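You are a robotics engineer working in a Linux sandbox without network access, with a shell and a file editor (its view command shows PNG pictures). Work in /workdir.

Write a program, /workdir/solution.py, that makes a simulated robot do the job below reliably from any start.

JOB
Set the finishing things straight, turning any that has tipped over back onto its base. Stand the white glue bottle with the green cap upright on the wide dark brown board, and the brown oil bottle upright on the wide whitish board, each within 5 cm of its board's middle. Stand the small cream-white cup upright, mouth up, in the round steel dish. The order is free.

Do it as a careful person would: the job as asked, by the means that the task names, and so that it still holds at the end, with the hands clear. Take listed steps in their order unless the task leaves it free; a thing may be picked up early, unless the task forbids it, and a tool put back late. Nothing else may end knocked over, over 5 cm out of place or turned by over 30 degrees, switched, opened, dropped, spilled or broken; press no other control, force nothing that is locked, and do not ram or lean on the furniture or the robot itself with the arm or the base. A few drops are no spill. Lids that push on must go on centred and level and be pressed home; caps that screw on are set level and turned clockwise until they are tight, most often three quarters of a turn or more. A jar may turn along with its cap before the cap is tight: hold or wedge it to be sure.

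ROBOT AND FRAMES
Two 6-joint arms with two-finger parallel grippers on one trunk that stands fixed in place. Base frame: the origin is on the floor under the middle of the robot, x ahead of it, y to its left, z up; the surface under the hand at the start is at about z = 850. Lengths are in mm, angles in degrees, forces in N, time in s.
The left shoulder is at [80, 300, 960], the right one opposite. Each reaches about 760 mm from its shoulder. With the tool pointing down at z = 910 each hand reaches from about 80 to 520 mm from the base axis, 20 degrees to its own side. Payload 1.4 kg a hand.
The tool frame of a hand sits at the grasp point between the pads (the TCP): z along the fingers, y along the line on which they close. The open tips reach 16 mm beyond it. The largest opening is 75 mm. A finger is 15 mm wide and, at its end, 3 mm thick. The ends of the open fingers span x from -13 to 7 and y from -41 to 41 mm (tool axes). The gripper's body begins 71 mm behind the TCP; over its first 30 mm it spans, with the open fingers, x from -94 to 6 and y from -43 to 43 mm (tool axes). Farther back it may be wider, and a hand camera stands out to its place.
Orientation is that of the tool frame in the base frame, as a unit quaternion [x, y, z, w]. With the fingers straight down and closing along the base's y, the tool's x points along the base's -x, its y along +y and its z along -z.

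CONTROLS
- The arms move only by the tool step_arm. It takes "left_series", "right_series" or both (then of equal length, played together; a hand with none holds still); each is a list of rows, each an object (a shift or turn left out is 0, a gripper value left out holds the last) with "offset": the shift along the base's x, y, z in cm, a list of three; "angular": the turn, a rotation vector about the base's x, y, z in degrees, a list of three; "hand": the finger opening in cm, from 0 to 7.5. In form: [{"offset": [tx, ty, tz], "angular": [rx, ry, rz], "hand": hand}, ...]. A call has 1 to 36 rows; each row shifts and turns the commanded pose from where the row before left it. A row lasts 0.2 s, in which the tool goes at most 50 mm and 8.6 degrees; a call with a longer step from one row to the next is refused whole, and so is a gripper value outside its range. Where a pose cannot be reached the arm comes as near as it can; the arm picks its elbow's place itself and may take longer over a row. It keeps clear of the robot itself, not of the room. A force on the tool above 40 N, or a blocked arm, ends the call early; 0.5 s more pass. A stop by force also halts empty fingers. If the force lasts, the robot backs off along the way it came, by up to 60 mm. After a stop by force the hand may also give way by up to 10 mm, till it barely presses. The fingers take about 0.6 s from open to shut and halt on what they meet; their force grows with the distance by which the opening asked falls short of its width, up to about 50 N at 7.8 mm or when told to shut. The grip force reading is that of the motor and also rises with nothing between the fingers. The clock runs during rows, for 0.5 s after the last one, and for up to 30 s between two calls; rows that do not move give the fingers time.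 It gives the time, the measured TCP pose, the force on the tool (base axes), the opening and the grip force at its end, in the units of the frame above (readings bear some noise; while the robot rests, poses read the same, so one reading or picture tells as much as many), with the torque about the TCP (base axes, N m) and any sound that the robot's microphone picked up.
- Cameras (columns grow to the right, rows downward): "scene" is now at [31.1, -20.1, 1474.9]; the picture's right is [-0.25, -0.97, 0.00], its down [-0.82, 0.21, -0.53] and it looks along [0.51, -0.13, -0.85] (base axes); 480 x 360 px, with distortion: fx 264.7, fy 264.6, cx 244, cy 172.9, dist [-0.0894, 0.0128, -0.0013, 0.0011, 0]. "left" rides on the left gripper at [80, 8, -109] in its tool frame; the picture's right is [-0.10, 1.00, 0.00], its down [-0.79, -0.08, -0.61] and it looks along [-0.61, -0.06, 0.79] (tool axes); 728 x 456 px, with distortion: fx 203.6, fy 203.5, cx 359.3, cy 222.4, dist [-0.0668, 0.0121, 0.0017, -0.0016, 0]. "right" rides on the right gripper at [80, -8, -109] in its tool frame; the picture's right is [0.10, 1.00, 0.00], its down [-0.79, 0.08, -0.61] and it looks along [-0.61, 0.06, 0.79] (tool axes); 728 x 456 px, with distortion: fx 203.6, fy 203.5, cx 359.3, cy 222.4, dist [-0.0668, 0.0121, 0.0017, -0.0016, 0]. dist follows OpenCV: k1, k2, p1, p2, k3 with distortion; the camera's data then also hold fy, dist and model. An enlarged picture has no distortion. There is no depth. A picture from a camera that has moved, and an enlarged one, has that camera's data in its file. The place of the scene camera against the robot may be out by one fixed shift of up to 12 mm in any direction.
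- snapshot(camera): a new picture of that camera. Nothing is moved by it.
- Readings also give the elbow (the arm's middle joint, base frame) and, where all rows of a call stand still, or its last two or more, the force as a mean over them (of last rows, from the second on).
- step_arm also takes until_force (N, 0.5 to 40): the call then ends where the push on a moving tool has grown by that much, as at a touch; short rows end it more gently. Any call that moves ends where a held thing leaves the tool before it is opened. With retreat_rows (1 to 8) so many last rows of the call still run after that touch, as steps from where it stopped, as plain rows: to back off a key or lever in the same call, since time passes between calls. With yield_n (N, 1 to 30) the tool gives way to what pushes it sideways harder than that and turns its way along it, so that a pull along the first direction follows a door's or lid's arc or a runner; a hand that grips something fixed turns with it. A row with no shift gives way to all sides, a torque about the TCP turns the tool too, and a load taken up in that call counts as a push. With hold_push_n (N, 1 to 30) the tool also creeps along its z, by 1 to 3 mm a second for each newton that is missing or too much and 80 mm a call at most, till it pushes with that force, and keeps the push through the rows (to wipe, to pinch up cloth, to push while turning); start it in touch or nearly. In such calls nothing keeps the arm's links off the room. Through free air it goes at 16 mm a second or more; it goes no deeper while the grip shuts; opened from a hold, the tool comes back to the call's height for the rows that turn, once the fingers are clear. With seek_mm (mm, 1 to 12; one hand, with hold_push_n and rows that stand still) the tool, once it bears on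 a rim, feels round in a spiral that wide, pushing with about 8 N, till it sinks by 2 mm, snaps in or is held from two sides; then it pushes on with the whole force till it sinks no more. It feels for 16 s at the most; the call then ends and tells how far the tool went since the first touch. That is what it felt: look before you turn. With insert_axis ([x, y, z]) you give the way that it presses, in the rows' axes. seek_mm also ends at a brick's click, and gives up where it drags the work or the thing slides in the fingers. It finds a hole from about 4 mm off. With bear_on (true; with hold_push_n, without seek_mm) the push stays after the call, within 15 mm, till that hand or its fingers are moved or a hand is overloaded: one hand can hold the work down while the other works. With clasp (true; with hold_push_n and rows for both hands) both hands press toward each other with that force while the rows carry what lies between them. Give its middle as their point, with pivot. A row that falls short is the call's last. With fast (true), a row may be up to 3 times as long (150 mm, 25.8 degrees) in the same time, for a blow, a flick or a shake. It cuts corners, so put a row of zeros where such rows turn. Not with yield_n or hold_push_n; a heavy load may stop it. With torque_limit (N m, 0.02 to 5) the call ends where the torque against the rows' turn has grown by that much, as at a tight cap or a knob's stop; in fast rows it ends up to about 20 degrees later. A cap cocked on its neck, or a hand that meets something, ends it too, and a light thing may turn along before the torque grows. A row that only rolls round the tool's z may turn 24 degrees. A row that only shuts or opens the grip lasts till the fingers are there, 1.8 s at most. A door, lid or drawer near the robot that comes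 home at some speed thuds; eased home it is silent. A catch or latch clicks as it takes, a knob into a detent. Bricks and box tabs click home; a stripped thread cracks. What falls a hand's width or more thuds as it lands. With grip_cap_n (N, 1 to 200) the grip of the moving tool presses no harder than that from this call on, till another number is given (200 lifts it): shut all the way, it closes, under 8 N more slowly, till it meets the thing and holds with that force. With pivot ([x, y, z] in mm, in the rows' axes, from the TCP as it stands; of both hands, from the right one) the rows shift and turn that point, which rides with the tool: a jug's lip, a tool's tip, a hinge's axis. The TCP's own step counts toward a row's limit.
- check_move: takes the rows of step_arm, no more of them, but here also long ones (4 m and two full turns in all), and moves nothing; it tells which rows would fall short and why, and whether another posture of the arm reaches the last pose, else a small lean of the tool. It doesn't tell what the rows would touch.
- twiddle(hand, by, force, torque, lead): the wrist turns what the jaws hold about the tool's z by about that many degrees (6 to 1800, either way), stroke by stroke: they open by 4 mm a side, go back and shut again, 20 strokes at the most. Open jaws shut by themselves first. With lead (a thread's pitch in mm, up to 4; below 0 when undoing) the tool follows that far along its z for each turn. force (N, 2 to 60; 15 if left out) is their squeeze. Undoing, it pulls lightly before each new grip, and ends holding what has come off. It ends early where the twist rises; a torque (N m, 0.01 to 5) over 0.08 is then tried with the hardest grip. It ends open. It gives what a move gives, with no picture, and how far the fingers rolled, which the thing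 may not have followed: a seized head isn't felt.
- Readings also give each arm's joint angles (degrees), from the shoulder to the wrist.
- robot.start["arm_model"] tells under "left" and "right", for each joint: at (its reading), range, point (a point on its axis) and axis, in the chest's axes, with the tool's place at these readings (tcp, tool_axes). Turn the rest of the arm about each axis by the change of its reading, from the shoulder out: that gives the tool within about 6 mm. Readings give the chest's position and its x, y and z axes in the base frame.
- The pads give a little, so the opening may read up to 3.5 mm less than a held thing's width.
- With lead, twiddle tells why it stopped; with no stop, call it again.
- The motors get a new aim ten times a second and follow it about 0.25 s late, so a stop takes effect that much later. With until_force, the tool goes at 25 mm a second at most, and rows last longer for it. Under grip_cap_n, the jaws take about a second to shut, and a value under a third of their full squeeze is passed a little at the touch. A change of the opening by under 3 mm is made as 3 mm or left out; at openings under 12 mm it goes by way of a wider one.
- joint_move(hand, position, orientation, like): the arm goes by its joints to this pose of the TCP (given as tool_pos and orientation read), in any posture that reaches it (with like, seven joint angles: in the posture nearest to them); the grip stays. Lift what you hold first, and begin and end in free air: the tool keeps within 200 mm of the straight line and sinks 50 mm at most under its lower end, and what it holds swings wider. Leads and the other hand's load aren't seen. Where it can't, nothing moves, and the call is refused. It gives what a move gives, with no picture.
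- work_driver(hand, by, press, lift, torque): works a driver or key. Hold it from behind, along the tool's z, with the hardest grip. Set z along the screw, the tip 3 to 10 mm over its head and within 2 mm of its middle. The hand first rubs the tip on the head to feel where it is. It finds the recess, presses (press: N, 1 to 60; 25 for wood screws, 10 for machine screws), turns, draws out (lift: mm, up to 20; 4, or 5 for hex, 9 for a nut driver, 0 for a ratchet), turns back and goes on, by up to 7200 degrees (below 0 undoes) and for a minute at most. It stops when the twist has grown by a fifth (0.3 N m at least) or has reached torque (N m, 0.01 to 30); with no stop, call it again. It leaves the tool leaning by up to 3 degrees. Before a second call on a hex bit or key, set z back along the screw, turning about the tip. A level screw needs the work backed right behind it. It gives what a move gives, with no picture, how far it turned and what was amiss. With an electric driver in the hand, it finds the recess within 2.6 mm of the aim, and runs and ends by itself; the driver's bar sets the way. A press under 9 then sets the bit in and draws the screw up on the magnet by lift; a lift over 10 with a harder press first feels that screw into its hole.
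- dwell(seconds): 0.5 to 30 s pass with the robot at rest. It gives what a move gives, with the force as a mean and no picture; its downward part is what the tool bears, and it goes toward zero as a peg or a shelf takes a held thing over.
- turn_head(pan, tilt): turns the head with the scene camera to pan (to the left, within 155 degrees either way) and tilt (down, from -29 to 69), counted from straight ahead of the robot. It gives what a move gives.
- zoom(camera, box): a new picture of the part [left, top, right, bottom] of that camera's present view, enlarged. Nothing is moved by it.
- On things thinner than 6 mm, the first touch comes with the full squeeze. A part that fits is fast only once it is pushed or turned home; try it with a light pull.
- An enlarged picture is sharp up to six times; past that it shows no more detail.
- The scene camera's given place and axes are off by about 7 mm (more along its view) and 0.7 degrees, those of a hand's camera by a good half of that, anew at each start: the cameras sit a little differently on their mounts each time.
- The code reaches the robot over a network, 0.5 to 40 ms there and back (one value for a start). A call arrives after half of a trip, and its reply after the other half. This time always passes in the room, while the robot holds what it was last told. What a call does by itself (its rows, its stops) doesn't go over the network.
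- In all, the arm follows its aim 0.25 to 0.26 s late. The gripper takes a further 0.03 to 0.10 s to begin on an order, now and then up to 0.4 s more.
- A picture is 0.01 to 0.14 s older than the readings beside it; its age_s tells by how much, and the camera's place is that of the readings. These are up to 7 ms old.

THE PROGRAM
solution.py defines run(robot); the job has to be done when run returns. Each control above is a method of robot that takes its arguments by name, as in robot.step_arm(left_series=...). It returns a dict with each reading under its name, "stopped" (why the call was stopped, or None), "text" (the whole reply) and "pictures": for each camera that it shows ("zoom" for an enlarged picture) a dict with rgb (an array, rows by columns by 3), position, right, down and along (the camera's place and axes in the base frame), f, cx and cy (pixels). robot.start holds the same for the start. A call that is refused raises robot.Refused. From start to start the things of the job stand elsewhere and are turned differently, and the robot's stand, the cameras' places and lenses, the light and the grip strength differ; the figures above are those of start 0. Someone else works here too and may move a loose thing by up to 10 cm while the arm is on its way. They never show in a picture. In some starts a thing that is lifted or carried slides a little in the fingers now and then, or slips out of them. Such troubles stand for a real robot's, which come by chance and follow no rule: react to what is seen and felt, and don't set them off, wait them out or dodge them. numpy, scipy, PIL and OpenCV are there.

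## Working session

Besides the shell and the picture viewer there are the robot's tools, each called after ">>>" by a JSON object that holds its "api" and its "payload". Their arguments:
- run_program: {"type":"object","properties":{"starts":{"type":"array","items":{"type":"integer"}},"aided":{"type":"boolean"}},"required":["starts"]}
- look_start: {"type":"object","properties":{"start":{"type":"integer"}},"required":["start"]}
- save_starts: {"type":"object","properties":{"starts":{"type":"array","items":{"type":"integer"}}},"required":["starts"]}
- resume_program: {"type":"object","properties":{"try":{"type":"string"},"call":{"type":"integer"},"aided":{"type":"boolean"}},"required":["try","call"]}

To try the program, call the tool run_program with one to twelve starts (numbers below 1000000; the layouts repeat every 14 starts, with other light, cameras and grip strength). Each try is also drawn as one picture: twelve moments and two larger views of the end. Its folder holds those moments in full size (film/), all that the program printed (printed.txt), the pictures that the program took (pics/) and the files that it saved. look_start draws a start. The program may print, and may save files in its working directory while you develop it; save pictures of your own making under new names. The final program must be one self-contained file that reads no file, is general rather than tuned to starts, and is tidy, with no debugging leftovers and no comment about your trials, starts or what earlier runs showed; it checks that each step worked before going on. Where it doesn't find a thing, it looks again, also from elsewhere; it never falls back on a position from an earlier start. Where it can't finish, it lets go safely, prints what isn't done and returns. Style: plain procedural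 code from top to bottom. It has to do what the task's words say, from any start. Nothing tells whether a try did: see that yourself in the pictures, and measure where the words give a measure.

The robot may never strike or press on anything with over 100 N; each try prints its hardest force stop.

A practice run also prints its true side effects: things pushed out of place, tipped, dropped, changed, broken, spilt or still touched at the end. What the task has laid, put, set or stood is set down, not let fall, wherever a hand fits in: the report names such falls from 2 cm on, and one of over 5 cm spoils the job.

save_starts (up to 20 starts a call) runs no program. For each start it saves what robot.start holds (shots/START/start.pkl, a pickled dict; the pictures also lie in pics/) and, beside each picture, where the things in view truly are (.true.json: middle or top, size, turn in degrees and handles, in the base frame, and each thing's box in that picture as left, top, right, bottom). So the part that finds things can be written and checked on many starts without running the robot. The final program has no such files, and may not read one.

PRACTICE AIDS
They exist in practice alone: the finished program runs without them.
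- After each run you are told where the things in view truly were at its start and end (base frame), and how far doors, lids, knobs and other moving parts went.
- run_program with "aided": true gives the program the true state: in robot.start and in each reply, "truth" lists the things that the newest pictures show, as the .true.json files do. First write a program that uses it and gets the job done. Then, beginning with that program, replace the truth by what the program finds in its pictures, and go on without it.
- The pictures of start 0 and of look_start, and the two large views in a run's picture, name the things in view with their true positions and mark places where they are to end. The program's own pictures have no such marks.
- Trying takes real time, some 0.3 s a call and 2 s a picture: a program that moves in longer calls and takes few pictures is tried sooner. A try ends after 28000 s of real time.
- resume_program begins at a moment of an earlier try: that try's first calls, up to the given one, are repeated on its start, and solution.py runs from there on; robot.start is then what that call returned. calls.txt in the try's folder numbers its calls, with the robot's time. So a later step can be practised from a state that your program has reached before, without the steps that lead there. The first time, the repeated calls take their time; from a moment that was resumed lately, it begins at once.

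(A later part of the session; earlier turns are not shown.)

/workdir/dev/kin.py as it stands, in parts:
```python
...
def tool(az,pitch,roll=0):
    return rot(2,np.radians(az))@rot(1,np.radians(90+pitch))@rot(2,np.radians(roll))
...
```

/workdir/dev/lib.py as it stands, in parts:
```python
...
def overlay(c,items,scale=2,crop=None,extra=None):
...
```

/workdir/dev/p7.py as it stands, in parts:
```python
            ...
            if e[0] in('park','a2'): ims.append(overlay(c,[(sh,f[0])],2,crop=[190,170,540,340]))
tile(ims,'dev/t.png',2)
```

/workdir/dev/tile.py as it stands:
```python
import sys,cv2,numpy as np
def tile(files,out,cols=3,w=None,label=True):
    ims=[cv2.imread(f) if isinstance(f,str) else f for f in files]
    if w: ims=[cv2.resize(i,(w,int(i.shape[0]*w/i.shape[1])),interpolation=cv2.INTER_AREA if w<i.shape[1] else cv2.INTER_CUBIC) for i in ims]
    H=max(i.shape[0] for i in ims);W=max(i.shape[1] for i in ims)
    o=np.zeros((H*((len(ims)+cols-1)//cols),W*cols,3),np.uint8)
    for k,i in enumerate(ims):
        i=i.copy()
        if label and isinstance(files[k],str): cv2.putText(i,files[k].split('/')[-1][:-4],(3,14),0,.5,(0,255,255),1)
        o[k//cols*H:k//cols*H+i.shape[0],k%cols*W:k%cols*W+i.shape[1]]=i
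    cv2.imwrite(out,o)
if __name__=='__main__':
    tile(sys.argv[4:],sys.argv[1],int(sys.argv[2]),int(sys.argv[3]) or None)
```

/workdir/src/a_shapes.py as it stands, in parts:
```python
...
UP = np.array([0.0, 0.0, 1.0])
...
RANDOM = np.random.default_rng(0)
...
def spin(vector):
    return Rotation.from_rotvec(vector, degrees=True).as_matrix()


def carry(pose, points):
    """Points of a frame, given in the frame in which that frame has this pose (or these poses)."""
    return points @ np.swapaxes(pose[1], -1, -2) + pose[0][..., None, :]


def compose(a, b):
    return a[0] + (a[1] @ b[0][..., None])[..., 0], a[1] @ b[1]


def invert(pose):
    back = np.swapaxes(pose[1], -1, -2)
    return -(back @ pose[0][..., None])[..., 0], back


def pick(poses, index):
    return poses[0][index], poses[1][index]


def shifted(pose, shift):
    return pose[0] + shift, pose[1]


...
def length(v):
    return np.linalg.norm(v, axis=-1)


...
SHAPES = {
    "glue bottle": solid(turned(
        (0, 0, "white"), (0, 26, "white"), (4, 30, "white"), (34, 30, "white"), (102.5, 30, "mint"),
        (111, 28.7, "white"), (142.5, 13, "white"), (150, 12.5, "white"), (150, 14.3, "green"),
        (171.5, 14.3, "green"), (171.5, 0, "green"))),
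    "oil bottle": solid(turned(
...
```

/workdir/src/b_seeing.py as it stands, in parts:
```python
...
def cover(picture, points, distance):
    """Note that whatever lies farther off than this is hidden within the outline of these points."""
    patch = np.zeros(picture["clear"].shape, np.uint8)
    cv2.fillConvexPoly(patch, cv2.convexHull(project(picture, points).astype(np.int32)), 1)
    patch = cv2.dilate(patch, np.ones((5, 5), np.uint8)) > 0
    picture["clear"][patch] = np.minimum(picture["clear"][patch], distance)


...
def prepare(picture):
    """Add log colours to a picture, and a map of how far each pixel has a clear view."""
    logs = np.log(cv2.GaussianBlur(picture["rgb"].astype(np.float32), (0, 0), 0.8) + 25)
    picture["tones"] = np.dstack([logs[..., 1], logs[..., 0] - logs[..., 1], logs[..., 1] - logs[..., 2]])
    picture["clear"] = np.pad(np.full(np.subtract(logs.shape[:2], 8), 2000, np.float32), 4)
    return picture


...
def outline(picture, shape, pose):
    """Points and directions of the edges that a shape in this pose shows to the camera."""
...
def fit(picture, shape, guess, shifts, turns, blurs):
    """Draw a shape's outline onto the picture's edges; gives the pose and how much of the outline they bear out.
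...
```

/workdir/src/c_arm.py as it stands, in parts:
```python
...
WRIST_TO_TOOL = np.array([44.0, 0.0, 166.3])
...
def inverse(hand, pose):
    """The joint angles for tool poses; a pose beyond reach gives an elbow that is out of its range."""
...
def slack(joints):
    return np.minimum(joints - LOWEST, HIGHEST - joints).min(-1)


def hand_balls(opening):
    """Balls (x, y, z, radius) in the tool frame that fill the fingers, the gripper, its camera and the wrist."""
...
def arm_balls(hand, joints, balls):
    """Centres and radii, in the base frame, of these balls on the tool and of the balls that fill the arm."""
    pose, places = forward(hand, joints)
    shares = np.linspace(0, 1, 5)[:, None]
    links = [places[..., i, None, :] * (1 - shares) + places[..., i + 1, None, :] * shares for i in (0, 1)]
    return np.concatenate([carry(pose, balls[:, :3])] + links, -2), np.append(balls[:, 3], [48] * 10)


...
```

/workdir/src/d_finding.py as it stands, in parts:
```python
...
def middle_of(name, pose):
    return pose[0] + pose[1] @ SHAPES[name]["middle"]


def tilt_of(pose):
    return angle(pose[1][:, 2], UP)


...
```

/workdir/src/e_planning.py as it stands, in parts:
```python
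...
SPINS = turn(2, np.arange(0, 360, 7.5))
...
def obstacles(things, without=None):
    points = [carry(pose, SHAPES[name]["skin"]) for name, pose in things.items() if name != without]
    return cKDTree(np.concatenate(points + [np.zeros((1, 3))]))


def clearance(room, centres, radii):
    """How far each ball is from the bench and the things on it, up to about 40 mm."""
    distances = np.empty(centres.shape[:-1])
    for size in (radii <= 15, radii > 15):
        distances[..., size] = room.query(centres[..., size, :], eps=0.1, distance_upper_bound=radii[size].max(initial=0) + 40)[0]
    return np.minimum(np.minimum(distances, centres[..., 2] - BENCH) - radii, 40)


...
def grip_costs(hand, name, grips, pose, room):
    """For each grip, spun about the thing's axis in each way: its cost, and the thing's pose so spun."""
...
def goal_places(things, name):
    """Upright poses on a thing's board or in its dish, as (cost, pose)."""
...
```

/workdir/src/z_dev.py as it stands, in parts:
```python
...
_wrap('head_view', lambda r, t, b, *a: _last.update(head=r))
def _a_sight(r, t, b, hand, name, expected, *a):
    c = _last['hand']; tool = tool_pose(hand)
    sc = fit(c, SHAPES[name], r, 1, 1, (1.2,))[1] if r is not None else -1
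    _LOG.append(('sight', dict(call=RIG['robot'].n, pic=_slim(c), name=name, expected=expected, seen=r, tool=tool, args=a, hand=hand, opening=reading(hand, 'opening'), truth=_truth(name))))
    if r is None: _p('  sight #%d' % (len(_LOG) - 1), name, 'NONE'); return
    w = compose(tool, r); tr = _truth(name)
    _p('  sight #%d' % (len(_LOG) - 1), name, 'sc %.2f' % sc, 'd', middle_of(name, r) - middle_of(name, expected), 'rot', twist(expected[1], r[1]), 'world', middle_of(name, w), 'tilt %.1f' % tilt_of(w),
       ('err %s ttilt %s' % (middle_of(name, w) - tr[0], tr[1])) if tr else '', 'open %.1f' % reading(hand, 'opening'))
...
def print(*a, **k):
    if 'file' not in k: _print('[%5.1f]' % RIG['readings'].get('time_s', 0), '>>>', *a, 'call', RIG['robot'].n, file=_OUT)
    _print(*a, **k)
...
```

```bash
cd /workdir && tail -n +131 runs/005_start0/dev.txt | cut -c1-200; echo; grep -E ">>>|PLAN|cup|lowered|stamp|!!" runs/005_start2/dev.txt | cut -c1-200; sed -n 36,44p runs/005_start0/calls.txt | cut -c1-250
```

```text
[275.2]   settle [ 1.1  6.5 16.7] -> [-0.1 -0.6  0.7] [-0.3  0.  -0.6] F [-7.4  2.3 -3.8]
[275.2]   sight #57 cup sc 0.67 d [0.1 0.3 0.9] rot [ 0.3  0.4 -0. ] world [ 523.6 -376.7  916.8] tilt 0.5 err [-0.4 -3.7  4.8] ttilt 4 open 5.1
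[275.2] look #58 missing [] 0.2s
[275.2]   placing (array([ 523.1, -375.8,  864. ]), array([-14.,  29.,  86.,  48.,   6.,  46.])) 0.0s
[283.3]   lowered to [ 8.4 -1.5  5.3] 1.8/0 2.0/0 4.5/-0 0.8/0 1.1/2 0.7/5 0.2/4
[284.8]   sight #59 cup sc 0.57 d [-3.   3.3 -3.4] rot [-0.6 -2.6 -0.2] world [ 531.4 -376.7  892.7] tilt 3.5 err [-0.6 -3.7  5.7] ttilt 0 open 24.2
[287.9]   path to [ 240. -500. 1010.] margin 16 top 1010 0.8s
[292.9]   search cup 1.17 next 0.99 [ 532.5 -373.7  906.1] tilt 50 1.9s
[292.9]   measure #60 cup [ 527.1 -367.4  895.4] axis [-0.02, 0.01, 1.0] err [-4.9  5.6  8.4] ttilt 0
[292.9] look #61 missing [] 2.2s
[292.9] >>> Not done: the oil bottle does not stand on its pale board. call 193
[292.9] END cpu 54 calls 193

[ 15.7]   search cup 1.36 next 1.24 [469.3  24.  886.1] tilt 21 1.7s
[ 15.7]   measure #2 cup [475.9  23.6 892.3] axis [-0.7, -0.11, 0.71] err [ 2.9 -3.4  1.3] ttilt 46
[ 15.7]   search stamp 0.71 next 0.42 [521.8 167.1 889. ] tilt 0 1.2s
[ 15.7]   measure #8 stamp [520.2 167.6 889. ] axis [0.0, 0.0, 1.0] err [ 5.2 -2.4 -0. ] ttilt 0
[ 15.7] head shift [0.  0.  2.6] {'oil bo': [5.0, -2.0, 2.0], 'glue b': [6.0, -7.0, 1.0], 'cup': [5.0, -3.0, 1.0], 'steel ': [7.0, -5.0, 0.0], 'dark b': [6.0, -3.0, 0.0], 'pale b': [5.0, -3.0, 0.0], '
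[ 15.7] PLAN oil bottle left [  5.   0. 100.] lean 18 q [-16.  20. 118. -30.   1.   0.]   0.8s call 22
[ 49.1] >>> oil bottle: the left hand is 33 mm off its aim call 39
[ 60.9] PLAN oil bottle left [  5.   0. 100.] lean 18 q [-15.  19. 119. -30.   3.   1.]   0.8s call 45
[ 70.7]   search stamp 0.44 next 0.44 [365.   39.2 889. ] tilt 0 1.2s
[ 84.2] >>> oil bottle: the left hand is 33 mm off its aim call 59
[ 84.2]   !! call 60 None | left hand out of reach, approached as far as the arm can: row 1 (row 1: the arm can't take that pose from this posture; short by 0.0 mm and 5.0 degrees) left joints allow a
[ 95.1] PLAN oil bottle left [  5.   0. 100.] lean 18 q [-17.  17. 122. -31.  -4.  -2.]   0.8s call 64
[124.6] >>> oil bottle: the oil bottle is not in the left hand call 85
[135.2]   search stamp 0.68 next 0.45 [497.6 181.1 889. ] tilt 0 1.3s
[135.2]   measure #31 stamp [496.3 180.4 889. ] axis [0.0, 0.0, 1.0] err [ 9.3  3.4 -0. ] ttilt 0
[135.2] PLAN glue bottle right [ 5.  0. 96.] lean -0 q [-1. 33. 86. 53.  0. 91.]   0.6s call 91
[190.7]   lowered to [-1.8 -0.4 -5.4] 0.0/0 6.6/-1 0.1/0 4.1/0 1.3/0 3.0/-0 2.4/1 6.7/-0 0.2/0 1.0/0 0.4/1
[208.3] PLAN cup right [  0.  -40.5  34. ] lean 58 q [ 36.  22. 115. -20.  -5. -27.]   0.2s call 142
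[221.0]   sight #45 cup sc 0.63 d [12.6 -4.8  1.9] rot [-0.7 -1.8  0. ] world [478.6  21.8 882.9] tilt 45.6 err [ 5.6 -5.2 -8.1] ttilt 46 open 36.0
[223.7]   sight #46 cup sc 0.62 d [ 1.2 -1.7  0.9] rot [ 0.2  0.1 -0.1] world [480.5  20.7 882.1] tilt 45.6 err [ 7.5 -6.3 -8.9] ttilt 46 open 36.0
[229.1]   sight #47 cup sc 0.62 d [-0.8  0.8  0.8] rot [-0.3 -0.1  0.1] world [480.5  22.1 882.1] tilt 45.4 err [ 7.5 -4.9 -8.9] ttilt 46 open 36.0
[236.2]   sight #48 cup sc 0.67 d [-0.8  0.2  0.1] rot [-2.4 -1.8  1. ] world [480.4  22.7 882.6] tilt 44.9 err [ 7.4 -3.3 -8.4] ttilt 45 open 5.7
[240.9]   sight #49 cup sc 0.58 d [-0.1 -0.2  0.1] rot [ 0.1 -0.1 -0. ] world [467.9  10.1 915.6] tilt 44.5 err [ 7.9 -2.9 -7.4] ttilt 45 open 5.7
[254.4]   sight #50 cup sc 0.77 d [-0.6  0.1  0.2] rot [-0.3 -3.7 -0.5] world [ 639.6 -252.3  915.6] tilt 3.6 err [-2.4  0.7 -5.4] ttilt 5 open 5.1
[261.9]   sight #52 cup sc 0.63 d [0.9 0.6 3.2] rot [-0.5 -0.2  0.2] world [ 454.  -243.4  902.8] tilt 1.3 err [-2.  -0.4 -6.2] ttilt 4 open 4.5
[273.0]   lowered to [ 1.2 -0.9 -4.7] 2.3/1 4.0/0 3.6/1 2.9/0 3.9/1 2.0/1 3.2/-0 2.6/1 0.9/2 0.0/6 0.1/8
[274.5]   sight #54 cup sc 0.61 d [ 4.7 -1.  -0.6] rot [ 2.3  2.7 -0.6] world [ 455.5 -245.4  866.4] tilt 2.0 err [-2.5  0.6 -6.6] ttilt 0 open 24.6
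[282.5]   search cup 1.16 next 0.99 [ 463.  -249.   889.7] tilt 70 1.9s
[282.5]   measure #55 cup [ 460.4 -244.9  875.7] axis [-0.01, -0.07, 1.0] err [2.4 1.1 2.7] ttilt 0
[282.5] PLAN cup right [ 0.  40.5 34. ] lean 58 q [ 16.  12. 116.  19.   4.  -7.]   0.2s call 196
[292.7]   search cup 1.09 next 1.00 [648.2 133.7 909.7] tilt 72 1.9s
[292.7]   measure #57 cup [669.  132.2 912.4] axis [0.66, -0.01, 0.75] err [211.  378.2  39.4] ttilt 0
[292.7] >>> cup: the cup has been moved call 200
[303.1]   search cup 1.18 next 0.99 [ 463.  -248.8  889.7] tilt 70 1.9s
[303.1]   measure #59 cup [ 460.5 -245.1  875.7] axis [-0.02, -0.07, 1.0] err [2.5 0.9 2.7] ttilt 0
[303.1] PLAN cup right [ 0.  40.5 34. ] lean 58 q [ 16.  12. 117.  19.   4.  -8.]   0.2s call 205
[312.3]   search cup 1.12 next 0.99 [647.1 133.8 909.7] tilt 73 1.8s
[312.3]   measure #61 cup [668.9 132.2 912.4] axis [0.67, -0.01, 0.75] err [210.9 378.2  39.4] ttilt 0
[312.3] >>> cup: the cup has been moved call 209
[322.5]   search cup 1.18 next 1.00 [ 462.8 -248.8  889.7] tilt 70 1.9s
[322.5]   measure #63 cup [ 460.4 -245.   875.6] axis [-0.01, -0.07, 1.0] err [2.4 1.  2.6] ttilt 0
[322.5] >>> Not done: the oil bottle does not stand on its pale board. call 214
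[322.5] >>> Not done: the cup does not stand on its steel dish. call 214
36 45.5 s step_arm
37 46.4 s step_arm
38 47.3 s step_arm
39 50.3 s step_arm
40 50.3 s snapshot
41 52.7 s step_arm
42 54.4 s step_arm
43 56.0 s step_arm
44 63.8 s step_arm
```

```bash
cd /workdir && cat > dev/show.py <<'E'
from lib import *
def load(run): return pickle.load(open(glob.glob(f'runs/{run}/log.pkl')[0],'rb'))
def pic(e):
    c=prepare(dict(e['pic']));c['clear']=np.where(c['clear8'],2000,0).astype(np.float32);return c
def draw(k,e,i,size=(480,360)):
    c=pic(e)
    if k=='sight':
        im=overlay(c,[(e['name'],e['seen'] if e['seen'] is not None else e['expected'])],2,crop=[160,20,560,320])
    elif k=='measure': im=overlay(c,[(e['name'],e['seen'])],2)
    else: im=overlay(c,list(e['things'].items()),2)
    im=cv2.resize(im,size,interpolation=cv2.INTER_AREA);cv2.putText(im,f'#{i}'+(' NONE' if k=='sight' and e['seen'] is None else ''),(3,16),0,.6,(0,255,255),2);return im
if __name__=='__main__':
    if os.path.exists('dev/t.png'): os.remove('dev/t.png')
    ims=[];cols=int(os.environ.get('COLS',3));w=int(os.environ.get('W',480))
    for a in sys.argv[1:]:
        if not a.isdigit(): L=load(a)
        else: ims.append(draw(*L[int(a)],a,(w,w*3//4)))
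    tile(ims,'dev/t.png',cols)
E
python dev/show.py 005_start0 2 49 12 15 41 43 47 52 56
```

```text
(no output)
```

View /workdir/dev/t.png

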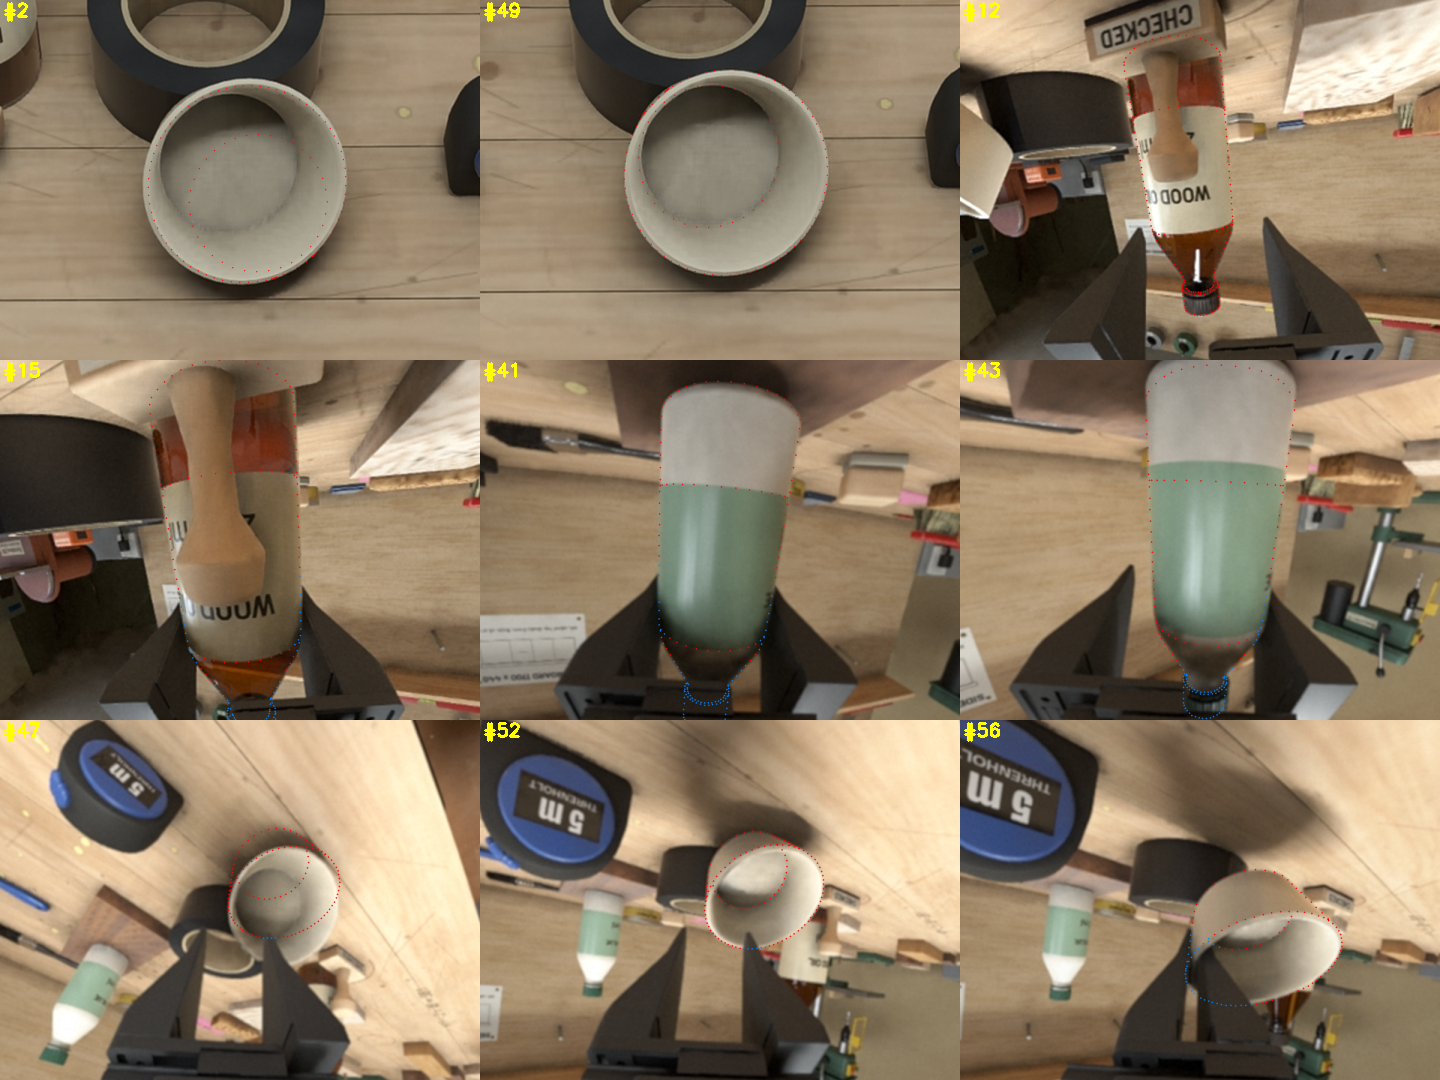

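```bash
cd /workdir && grep -A7 "sight #50" runs/005_start2/dev.txt | cut -c1-200;  grep -B9 "not in the left" runs/005_start2/dev.txt | cut -c1-200; grep "!!" runs/005_start2/dev.txt; python dev/show.py 005_start2 51 28 29 005_start0 8 60 61
```

```text
[254.4]   sight #50 cup sc 0.77 d [-0.6  0.1  0.2] rot [-0.3 -3.7 -0.5] world [ 639.6 -252.3  915.6] tilt 3.6 err [-2.4  0.7 -5.4] ttilt 5 open 5.1
[254.4] look #51 missing [] 0.2s
[254.4]   placing None 0.0s
[254.4]   placing (array([ 453.4, -245. ,  850. ]), array([ -1.,  15., 110.,  29.,  -5.,  10.])) 0.0s
[254.4]   path to [ 446.2 -283.5  915. ] margin 11 top 971 1.6s
[261.9]   settle [1.5 2.  8.2] -> [0.2 0.5 2.6] [ 0.5 -0.4  0.3] F [ 3.1 -0.1  0.3]
[261.9]   sight #52 cup sc 0.63 d [0.9 0.6 3.2] rot [-0.5 -0.2  0.2] world [ 454.  -243.4  902.8] tilt 1.3 err [-2.  -0.4 -6.2] ttilt 4 open 4.5
[261.9] look #53 missing [] 0.2s
[105.3]   sight #25 oil bottle sc 0.46 d [24.9  5.   4.6] rot [-1.8  7.7  5.2] world [552.2 164.6 920.7] tilt 9.3 err [  5.2   6.6 -23.3] ttilt 0 open 75.0
[109.5]   settle [ 0.6 -1.3  1.4] -> [ 0.4  0.1 -1.2] [0.2 0.3 0. ] F [-2.6 -0.2  0.9]
[109.5]   sight #26 oil bottle sc 0.65 d [-1.7 -2.3  2.7] rot [ 0.8 -2.3 -2.5] world [554.7 161.7 920.8] tilt 6.0 err [  7.7   3.7 -23.2] ttilt 0 open 75.0
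[114.0]   settle [-2.8  1.2 -3.4] -> [0.1 0.1 0.1] [-0.1 -0.1  0.2] F [-2.6  1.   0.5]
[114.0]   sight #27 oil bottle sc 0.55 d [-1.6  0.7 -0. ] rot [ 0.1  0.6 -0.3] world [555.5 162.2 922.4] tilt 6.3 err [  8.5   4.2 -21.6] ttilt 0 open 75.0
[116.6]   settle [-0.9 -1.4  1.5] -> [ 0.4  0.2 -1.1] [-0.2  0.3 -0.2] F [-0.6 -0.1  0. ]
[119.3]   sight #28 oil bottle sc 0.37 d [-4.2  0.8  1.6] rot [ 0.   2.8 -0.1] world [558.7 162.2 925.6] tilt 9.0 err [ 11.7   5.2 -18.4] ttilt 0 open 61.8
[124.6]   settle [ -4.1   1.5 -22.5] -> [-0.6 -0.1 -4.2] [0.2 0.8 0.1] F [ 1.1  0.  -4.1]
[124.6]   sight #29 oil bottle NONE
[124.6] >>> oil bottle: the oil bottle is not in the left hand call 85
[ 84.2]   !! call 60 None | left hand out of reach, approached as far as the arm can: row 1 (row 1: the arm can't take that pose from this posture; short by 0.0 mm and 5.0 degrees) left joints allow a turn about the tool's z of: [110.0, -120.0]
```

View /workdir/dev/t.png

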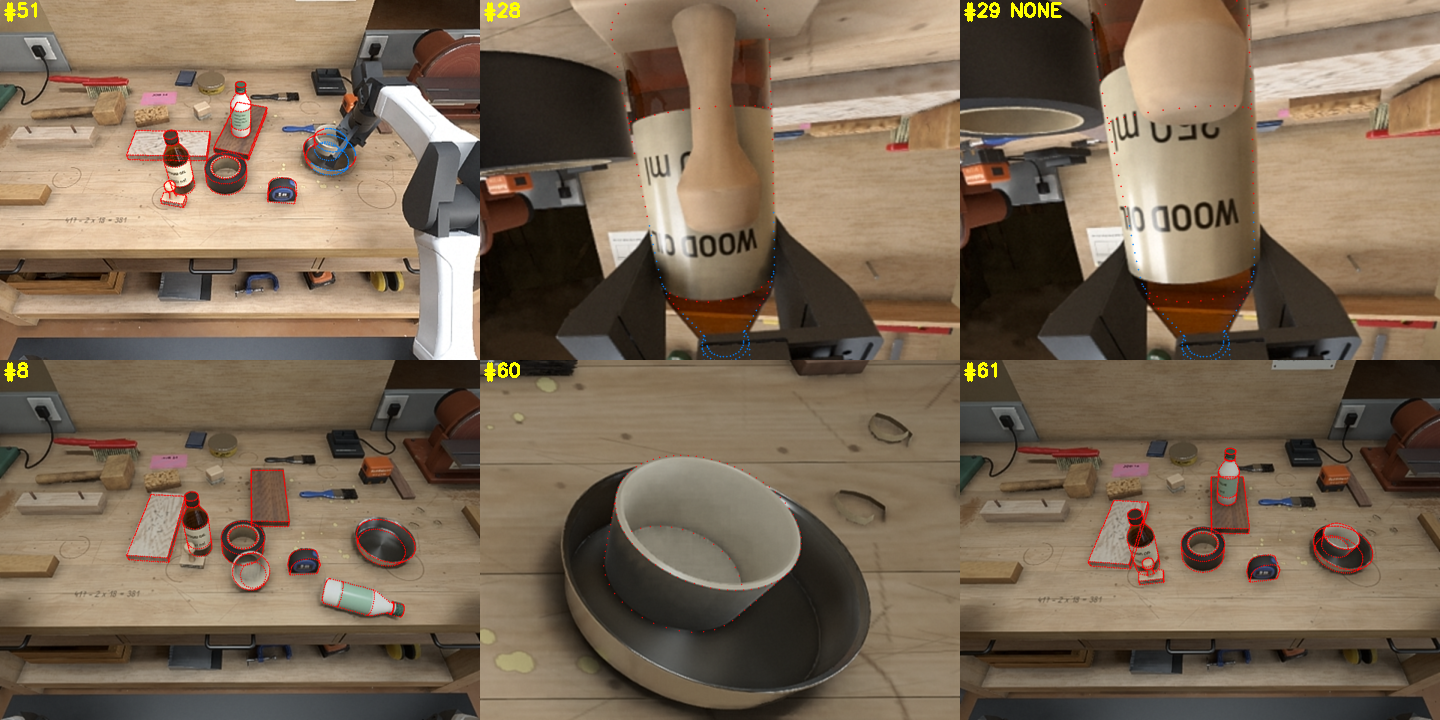

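```bash
cd /workdir && grep -E "sight.*(oil|glue)" runs/005_start2/dev.txt | cut -c1-200; cat > dev/q1.py <<'E'
from show import *
L=load('005_start2');e=L[50][1];th=L[51][1]['things']
room=obstacles(th,'cup');held=e['seen']
print(invert(held))
for c,pose in goal_places(th,'cup'):
    costs,spun=grip_costs('right','cup',[invert(held)],pose,room);print(c,costs.min())
tools=compose((np.broadcast_to(pose[0],(48,3)),SPINS),invert(held));q=inverse('right',tools)
for i in np.flatnonzero(slack(q)>0):
    g=clearance(room,*arm_balls('right',q[i],hand_balls(36)));print(q[i],g.min(),hand_balls(36)[g.argmin()], slack(inverse('right',shifted(pick(tools,i),65*UP))))
E
python dev/q1.py
```

```text
[ 33.9]   sight #11 oil bottle sc 0.51 d [17.8  5.  21.7] rot [-0.9  0.8  2.5] world [584.5 153.  921.9] tilt 2.7 err [ 20.5  -2.  -22.1] ttilt 0 open 75.0
[ 39.8]   sight #12 oil bottle sc 0.54 d [ 0.3 -0.6 -5.8] rot [ 0.2  2.6 -0.6] world [579.  153.9 923.5] tilt 3.9 err [ 15.   -1.1 -20.5] ttilt 0 open 75.0
[ 42.2]   sight #13 oil bottle sc 0.56 d [ 1.2  2.3 -5. ] rot [ 0.   0.9 -0.1] world [574.7 157.6 924.3] tilt 4.6 err [ 10.7   2.6 -19.7] ttilt 0 open 75.0
[ 46.6]   sight #14 oil bottle sc 0.43 d [-2.2 -0.5 -0.7] rot [-0.2  0.4  0.7] world [574.8 157.  926.6] tilt 5.3 err [ 10.8   4.  -17.4] ttilt 0 open 61.2
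[ 70.7]   sight #18 oil bottle sc 0.70 d [25.   1.8  7.2] rot [-0.7  4.7  2.1] world [564.  157.9 919.7] tilt 5.1 err [  8.    1.9 -24.3] ttilt 0 open 75.0
[ 74.8]   sight #19 oil bottle sc 0.65 d [-1.  -0.5  0. ] rot [ 0.   0.7 -0.1] world [564.2 157.3 920.7] tilt 5.7 err [  8.2   1.3 -23.3] ttilt 0 open 75.0
[ 77.5]   sight #20 oil bottle sc 0.51 d [-0.8  1.  -2.3] rot [-0.   0.7  0.1] world [562.8 158.7 922.3] tilt 6.4 err [  6.8   2.7 -21.7] ttilt 0 open 75.0
[ 81.8]   sight #21 oil bottle sc 0.43 d [-5.6 -0.6  1.8] rot [-0.2 -1.3  0.8] world [566.3 156.8 926.7] tilt 5.6 err [ 10.3   2.8 -17.3] ttilt 1 open 61.5
[105.3]   sight #25 oil bottle sc 0.46 d [24.9  5.   4.6] rot [-1.8  7.7  5.2] world [552.2 164.6 920.7] tilt 9.3 err [  5.2   6.6 -23.3] ttilt 0 open 75.0
[109.5]   sight #26 oil bottle sc 0.65 d [-1.7 -2.3  2.7] rot [ 0.8 -2.3 -2.5] world [554.7 161.7 920.8] tilt 6.0 err [  7.7   3.7 -23.2] ttilt 0 open 75.0
[114.0]   sight #27 oil bottle sc 0.55 d [-1.6  0.7 -0. ] rot [ 0.1  0.6 -0.3] world [555.5 162.2 922.4] tilt 6.3 err [  8.5   4.2 -21.6] ttilt 0 open 75.0
[119.3]   sight #28 oil bottle sc 0.37 d [-4.2  0.8  1.6] rot [ 0.   2.8 -0.1] world [558.7 162.2 925.6] tilt 9.0 err [ 11.7   5.2 -18.4] ttilt 0 open 61.8
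[124.6]   sight #29 oil bottle NONE
[145.4]   sight #34 glue bottle sc 0.70 d [  2.5 -14.9   3.6] rot [-0.   0.3 -3.7] world [ 485.1 -251.5  874.5] tilt 89.9 err [-5.9  1.5 -4.5] ttilt 90 open 75.0
[148.2]   sight #35 glue bottle sc 0.73 d [0.7 0.4 0.2] rot [ 0.  -0.1  0. ] world [ 485.5 -250.8  874.4] tilt 89.7 err [-5.5  2.2 -4.6] ttilt 90 open 75.0
[153.8]   sight #36 glue bottle sc 0.71 d [ 0.3  1.8 -0.2] rot [ 0.  -0.1  0.1] world [ 487.3 -250.5  874.8] tilt 89.7 err [-3.7  2.5 -4.2] ttilt 90 open 75.0
[159.2]   sight #37 glue bottle sc 0.61 d [ 0.3  0.8 -0.4] rot [ 0.  -0.2  0.2] world [ 488.  -250.2  875.3] tilt 89.5 err [-3.   2.8 -3.7] ttilt 90 open 58.2
[163.0]   sight #38 glue bottle sc 0.60 d [ 0.1 -0.2 -0. ] rot [-0.   0.4  0.1] world [ 488.6 -263.3  909.5] tilt 89.3 err [-2.4  0.7 -3.5] ttilt 90 open 58.2
[179.5]   sight #39 glue bottle sc 0.67 d [-0.2  0.1 -0.2] rot [ 0.  -0.5 -0. ] world [749.9  -3.9 987.5] tilt 0.6 err [ 9.9  3.1 -4.5] ttilt 3 open 58.2
[192.4]   sight #41 glue bottle sc 0.38 d [-0.6  3.5  1.6] rot [-0.   5.2 -1.7] world [749.8   0.5 963.2] tilt 3.0 err [9.8 1.5 7.2] ttilt 0 open 75.0
(array([ -2.1, -39.1,  35. ]), array([[-0.9,  0. ,  0.4],
       [ 0.1,  1. ,  0.1],
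       [-0.4,  0.2, -0.9]]))
0.20661157024793386 inf
0.4444444444444444 inf
0.0 inf
0.4444444444444444 inf
0.20661157024793386 inf
[ 4.8 63.1 27.1 74.3 20.4 72.1] 16.46129315757416 [  5. -19.  13.   2.] -8.24
[ 3.8 60.  33.5 68.2 17.9 63.5] 16.42100352878263 [  5. -19.  13.   2.] -8.24
[ 2.8 58.7 36.2 64.4 15.1 55.1] 16.645342991790915 [  5. -19.  13.   2.] -8.24
[ 1.8 58.6 36.6 62.2 12.  47. ] 16.415010903654125 [  5. -19.  13.   2.] -8.24
[ 0.9 59.6 34.8 61.6  8.6 39.1] 15.75641127782206 [  0. -19.  13.   2.] -8.24
[-0.  62.  30.3 62.7  5.1 31.4] 14.602129296194683 [  0. -19.  13.   2.] -8.24
```

```bash
cd /workdir && cat > dev/q2.py <<'E'
from show import *
def selfloc(picture,tool,things,tries=14):
    eye=dict(position=carry(tool,picture['position'][None])[0])
    P,D=(np.concatenate(x) for x in zip(*[outline(eye,SHAPES[n],p) for n,p in things.items()]))
    facing=eye['position']-P
    wrist=tool[0]-tool[1]@WRIST_TO_TOOL
    scene={'edges':(P,D,facing,facing,np.ones(len(P),bool)),'triangles':np.empty((0,3,3)),'middle':wrist}
    res=[]
    for sp in np.linspace(0,1.2,tries):
        R=spin(sp*3*RANDOM.normal(size=3))@tool[1]
        g=invert((wrist+sp*6*RANDOM.normal(size=3)+R@WRIST_TO_TOOL,R))
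        res.append(fit(picture,scene,g,10,4,(6,5,4,3,2,1.5,1.2,1.2)))
    res.sort(key=lambda r:-r[1])
    return [(invert(p),s) for p,s in res],scene
for run in sys.argv[1:]:
    L=load(run)
    for i,(k,e) in enumerate(L):
        if k=='look': things=e['things'];tr=e['truth']
        if k=='sight' and e['seen'] is not None:
            c=pic(e);name=e['name']
            cover(c,carry(e['seen'],SHAPES[name]['skin']),0)
            th={n:p for n,p in things.items() if n!=name}
            off=np.mean([middle_of(n,p)-tr[n]['centre'] for n,p in th.items() if n in('tape roll','tape measure','dark board','pale board','steel dish') and n in tr],0)*[1,1,0]
            t=time.time();res,scene=selfloc(c,e['tool'],th);tool,sc=res[0]
            w=compose(tool,e['seen']);w0=compose(e['tool'],e['seen'])
            agree=sum(length(r[0][0]-tool[0])<4 for r in res)
            nxt=max([r[1] for r in res if length(r[0][0]-tool[0])>8]+[0])
            tc=e['truth'][0]+off+(1.8*w[1][:,2] if 'bottle' in name else 0)
            print(i,name[:4],'sc %.2f next %.2f agree %d'%(sc,nxt,agree),'err',middle_of(name,w0)-tc,'->',middle_of(name,w)-tc,'tilt %.1f -> %.1f true %d'%(tilt_of(w0),tilt_of(w),e['truth'][1]),'dq',inverse(e['hand'],tool)-inverse(e['hand'],e['tool']),'%.1fs'%(time.time()-t))
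E
export OMP_NUM_THREADS=1 OPENBLAS_NUM_THREADS=1; (python dev/q2.py 005_start0 > dev/o1 2>&1 & python dev/q2.py 005_start2 > dev/o2 2>&1; wait); cat dev/o1 dev/o2
```

```text
12 oil  sc 0.32 next 0.26 agree 3 err [-5.6 -5.4  3.6] -> [-6.4 -1.9  1.6] tilt 1.6 -> 1.4 true 0 dq [-0.3 -0.4 -1.2  3.3 -1.2  0.9] 0.4s
13 oil  sc 0.39 next 0.28 agree 2 err [-5.5 -4.5  4.1] -> [-2.3 -2.  -0.3] tilt 1.9 -> 1.0 true 0 dq [-0.2  1.  -1.3  1.6 -1.2  1.3] 0.4s
14 oil  sc 0.34 next 0.24 agree 4 err [-5.  -3.7  3.5] -> [-8.2 -1.9  0.5] tilt 1.8 -> 0.9 true 0 dq [-0.5 -0.4  0.   1.5 -1.1  1.1] 0.3s
15 oil  sc 0.37 next 0.31 agree 5 err [-4.9 -3.8  3.4] -> [-7.9  4.2 -0.9] tilt 2.7 -> 3.5 true 0 dq [ 1.2 -0.4  3.  -3.8  1.9  1.1] 0.3s
20 oil  sc 0.32 next 0.27 agree 2 err [-3.3 -2.1  3.5] -> [ 3.9 -0.7 -0.4] tilt 1.7 -> 0.8 true 0 dq [-0.   1.8 -1.6  0.6 -0.7  1.1] 0.4s
21 oil  sc 0.35 next 0.25 agree 5 err [-3.  -3.1  3.6] -> [-0.9 -1.1 -0.4] tilt 1.9 -> 1.2 true 0 dq [-0.2  0.6 -1.7  2.8 -0.6  1.6] 0.4s
22 oil  sc 0.34 next 0.20 agree 2 err [-3.1 -2.7  3.4] -> [-0.8 -0.9 -0.3] tilt 1.8 -> 1.1 true 0 dq [ 0.1  0.6 -1.1  1.8 -0.   1.9] 0.4s
23 oil  sc 0.34 next 0.33 agree 2 err [-2.9 -2.7  3. ] -> [-1.4  3.  -2.1] tilt 1.4 -> 1.6 true 0 dq [ 1.3  0.8  1.5 -3.4  2.   1. ] 0.3s
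28 oil  sc 0.33 next 0.28 agree 3 err [-1.6 -1.3  4. ] -> [ 0.3 -1.2  1.3] tilt 2.1 -> 0.9 true 0 dq [-0.4  0.7 -1.4  1.9 -0.8  0.8] 0.4s
29 oil  sc 0.32 next 0.31 agree 1 err [-0.9  0.3  3.5] -> [-22.4   1.7  -8.3] tilt 1.9 -> 2.5 true 0 dq [-1.4 -3.5  2.7  3.3 -1.  -0.5] 0.4s
30 oil  sc 0.27 next 0.25 agree 5 err [-2.3 -0.7  3.3] -> [-0.4 -1.4  1.3] tilt 2.1 -> 2.8 true 0 dq [-0.3  0.5 -2.8  4.8 -0.7  0.3] 0.4s
31 oil  sc 0.26 next 0.23 agree 6 err [-1.7  0.2  3.4] -> [-0.3 -1.3  0.3] tilt 1.7 -> 0.6 true 0 dq [-0.6  0.7 -1.2  1.6 -0.9  1.6] 0.3s
36 glue sc 0.18 next 0.12 agree 6 err [-3.   0.2 -0.1] -> [ 0.9 -0.1 -4.4] tilt 90.2 -> 89.3 true 90 dq [ 0.9  2.7 -2.2  1.2  0.9  2.4] 0.2s
37 glue sc 0.17 next 0.12 agree 6 err [-3.3  0.6 -0.3] -> [-0.3 -1.9 -5.3] tilt 90.3 -> 89.5 true 90 dq [ 0.3  2.7 -2.   1.   0.8  1.2] 0.2s
38 glue sc 0.17 next 0.16 agree 1 err [-4.9  1.1  0.5] -> [-4.6 -8.9 -3.3] tilt 89.7 -> 89.1 true 90 dq [-1.5  4.1 -3.8  3.2  0.8 -3.3] 0.2s
39 glue sc 0.12 next 0.11 agree 1 err [-5.2  1.3  1.2] -> [ 6.   6.6 -6.7] tilt 90.4 -> 90.9 true 90 dq [ 1.4  1.9  0.1 -3.  -0.4  5.3] 0.1s
40 glue sc 0.17 next 0.15 agree 1 err [-5.5  1.1  1.6] -> [-2.4 -5.8 -3. ] tilt 89.4 -> 88.6 true 89 dq [-0.9  3.6 -3.1  2.4  0.7 -1.5] 0.2s
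41 glue sc 0.11 next 0.05 agree 1 err [-6.8  5.6 18.4] -> [-0.1 -0.   0.8] tilt 1.4 -> 4.8 true 4 dq [-0.9  4.2 -6.7  5.8 -1.1  0.3] 0.1s
43 glue sc 0.13 next 0.10 agree 1 err [-3.1  1.5 20.7] -> [-15.7   5.5   9.9] tilt 2.1 -> 4.3 true 0 dq [-0.4  1.2 -3.6  8.  -5.2 -1.9] 0.1s
47 cup sc 0.46 next 0.28 agree 1 err [ -4.4   3.1 -11.4] -> [ -8.4  -8.9 -14.9] tilt 20.7 -> 19.1 true 46 dq [-1.1  2.1 -3.2  4.4 -0.4 -0.2] 0.3s
52 cup sc 0.32 next 0.28 agree 1 err [-3.9  7.3 15.6] -> [-4.9  9.4  3.6] tilt 49.2 -> 46.6 true 46 dq [ 0.4  2.2 -0.8  0.8  0.9  3.3] 0.3s
53 cup sc 0.43 next 0.29 agree 2 err [-3.2  6.  17. ] -> [-3.9 -2.   1.8] tilt 49.2 -> 46.0 true 46 dq [-1.2  1.8 -1.5  3.1 -0.9 -0.4] 0.4s
54 cup sc 0.40 next 0.26 agree 1 err [-3.2  6.  15.2] -> [-15.   -5.8   8. ] tilt 48.9 -> 44.1 true 46 dq [-1.1 -1.3 -1.7  7.8 -1.5  0.1] 0.3s
55 cup sc 0.35 next 0.31 agree 1 err [-3.6  3.7 13.4] -> [-13.3   7.6   3.1] tilt 46.1 -> 44.1 true 42 dq [ 0.   0.8  1.7 -1.4 -1.7  3.8] 0.3s
56 cup sc 0.21 next 0.19 agree 3 err [-5.   5.6 14.5] -> [-0.4  3.  10.3] tilt 45.7 -> 44.9 true 41 dq [-0.3  1.1 -0.9  0.8  0.8  0. ] 0.4s
57 cup sc 0.09 next 0.06 agree 8 err [-1.7 -3.3  4.8] -> [-2.8 -0.5  0.8] tilt 0.5 -> 1.5 true 4 dq [-0.1  1.  -0.8  0.6 -1.  -1.9] 0.1s
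59 cup sc 0.11 next 0.08 agree 8 err [-1.  -5.8  5.7] -> [-2.1 -0.4  0.9] tilt 3.5 -> 0.9 true 0 dq [ 0.4  2.4 -3.3  3.7 -0.4 -0.3] 0.1s
11 oil  sc 0.31 next 0.29 agree 2 err [ 14.8   1.4 -23.9] -> [ 15.8  -0.  -11.2] tilt 2.7 -> 5.3 true 0 dq [-0.4 -0.8  3.4 -6.8 -0.3  1.4] 0.4s
12 oil  sc 0.22 next 0.21 agree 1 err [  9.2   2.3 -22.3] -> [ 13.5 -28.6  -5.7] tilt 3.9 -> 1.2 true 0 dq [-0.9  1.1 -1.  -3.9  5.1  0.4] 0.4s
13 oil  sc 0.27 next 0.21 agree 1 err [  4.9   5.9 -21.5] -> [  2.9 -11.1  -4.8] tilt 4.6 -> 1.1 true 0 dq [-1.  -1.4  1.1 -3.1  2.1 -0.4] 0.3s
14 oil  sc 0.26 next 0.22 agree 1 err [  4.9   7.4 -19.2] -> [ 16.1   0.4 -12.2] tilt 5.3 -> 4.2 true 0 dq [-0.4  1.6 -1.  -4.   0.6  1.7] 0.3s
18 oil  sc 0.29 next 0.26 agree 3 err [ -0.9   2.9 -26.1] -> [ -3.2   6.3 -23.3] tilt 5.1 -> 3.8 true 0 dq [ 0.9 -0.9  2.2 -2.7  1.5  0.4] 0.4s
19 oil  sc 0.26 next 0.24 agree 1 err [ -0.7   2.1 -25.1] -> [ -0.   -8.3 -18.1] tilt 5.7 -> 5.3 true 0 dq [-1.3 -0.2 -0.5 -0.3 -1.8 -5.8] 0.4s
20 oil  sc 0.23 next 0.22 agree 1 err [ -2.    3.7 -23.5] -> [  5.2  -4.5 -12.1] tilt 6.4 -> 4.0 true 0 dq [-1.   0.4  0.3 -4.4 -0.9  0.9] 0.4s
21 oil  sc 0.23 next 0.22 agree 1 err [  1.4   3.7 -19.1] -> [-5.5 -1.5 -8. ] tilt 5.6 -> 2.4 true 1 dq [-2.6 -2.2  3.  -3.5 -8.1 -7.5] 0.3s
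25 oil  sc 0.27 next 0.25 agree 1 err [ -2.9   6.6 -25.1] -> [ 12.4  -4.7 -13.2] tilt 9.3 -> 5.7 true 0 dq [-1.4  2.5 -0.5 -6.2 -2.  -0.9] 0.4s
26 oil  sc 0.27 next 0.27 agree 2 err [ -0.4   3.6 -25. ] -> [ -8.1   6.7 -49.3] tilt 6.0 -> 5.7 true 0 dq [ 1.1  1.4  5.  -6.5  2.3  0.2] 0.4s
27 oil  sc 0.25 next 0.22 agree 1 err [  0.4   4.  -23.4] -> [ 8.1 -0.5 -4.8] tilt 6.3 -> 1.2 true 0 dq [-1.4 -0.3  0.5 -4.8 -3.9 -2.8] 0.4s
28 oil  sc 0.20 next 0.19 agree 1 err [  3.5   5.1 -20.2] -> [14.1  1.5 -8.3] tilt 9.0 -> 7.3 true 0 dq [ 0.3  0.6 -2.  -0.7  1.6  1.8] 0.3s
34 glue sc 0.20 next 0.15 agree 1 err [-14.3   1.7  -4.5] -> [  2.  -11.3  -1.1] tilt 89.9 -> 90.1 true 90 dq [-2.   1.2 -2.3 -1.2 -0.8 -2.1] 0.2s
35 glue sc 0.16 next 0.12 agree 2 err [-13.8   2.4  -4.6] -> [-3.   3.1  5.5] tilt 89.7 -> 91.3 true 90 dq [-0.4 -0.9 -0.2 -0.8 -1.   3.8] 0.2s
36 glue sc 0.12 next 0.05 agree 2 err [-12.2   2.7  -4.3] -> [-8.3 -4.9  5. ] tilt 89.7 -> 87.1 true 90 dq [ 0.  -1.5 -0.1 -0.5  2.2 -1.7] 0.1s
37 glue sc 0.13 next 0.07 agree 1 err [-11.3   3.   -3.7] -> [-4.4  4.5  5.7] tilt 89.5 -> 91.1 true 90 dq [-0.1 -1.5  0.7 -1.  -0.9  4.7] 0.1s
38 glue sc 0.16 next 0.10 agree 1 err [-10.6   0.9  -3.5] -> [-1.8  3.8  5.9] tilt 89.3 -> 90.3 true 90 dq [ 0.3 -0.5 -1.1  0.2 -0.4  4.5] 0.2s
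39 glue sc 0.05 next 0.04 agree 3 err [ 1.7  1.3 -6.3] -> [ 3.  -3.2 -3.9] tilt 0.6 -> 9.6 true 3 dq [-0.1  0.1 -2.1  3.7 -1.9 -9.6] 0.1s
41 glue sc 0.08 next 0.08 agree 2 err [ 7.5 -2.2  5.4] -> [ 6.  -3.   3.4] tilt 3.0 -> 1.2 true 0 dq [ 0.3 -0.6  3.3 -4.3  1.8  1.1] 0.1s
45 cup sc 0.57 next 0.34 agree 1 err [ 3.3 -8.9 -8.1] -> [-1.2 -0.7  0.7] tilt 45.6 -> 46.1 true 46 dq [ 1.  -1.2  1.1 -1.8  1.2  3.3] 0.4s
46 cup sc 0.52 next 0.34 agree 1 err [  5.2 -10.   -8.9] -> [-0.8 -1.4  0.6] tilt 45.6 -> 46.1 true 46 dq [ 0.8 -1.4  1.4 -2.1  0.5  3.1] 0.4s
47 cup sc 0.34 next 0.28 agree 1 err [ 5.1 -8.6 -8.9] -> [ -4.6 -12.9   2. ] tilt 45.4 -> 44.6 true 46 dq [-0.1 -3.2  0.8  2.9 -0.6  0.5] 0.3s
48 cup sc 0.31 next 0.26 agree 1 err [ 5.1 -6.9 -8.4] -> [ -6.1 -23.1 -15.5] tilt 44.9 -> 43.4 true 45 dq [-1.7 -2.   3.6  0.1 -2.9 -1.1] 0.3s
49 cup sc 0.38 next 0.37 agree 1 err [ 5.5 -6.5 -7.4] -> [-0.9 -7.4  3. ] tilt 44.5 -> 44.4 true 45 dq [-0.4 -2.2  1.   0.5 -1.4  1.4] 0.3s
50 cup sc 0.23 next 0.12 agree 6 err [-4.8 -2.9 -5.4] -> [ 0.3 -2.2  0.9] tilt 3.6 -> 5.5 true 5 dq [-0.4 -2.5  4.3 -4.  -1.1  2.9] 0.2s
52 cup sc 0.54 next 0.32 agree 1 err [-7.2  0.3 -6.2] -> [-8.2  2.2  2.2] tilt 1.3 -> 3.8 true 4 dq [ 0.  -3.3  3.1 -2.3  0.4  4.2] 0.4s
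54 cup sc 0.36 next 0.34 agree 1 err [-7.7  1.2 -6.6] -> [-8.2  4.3  2.8] tilt 2.0 -> 0.6 true 0 dq [-0.3 -2.1  1.4 -0.9 -1.2  1.7] 0.4s
```

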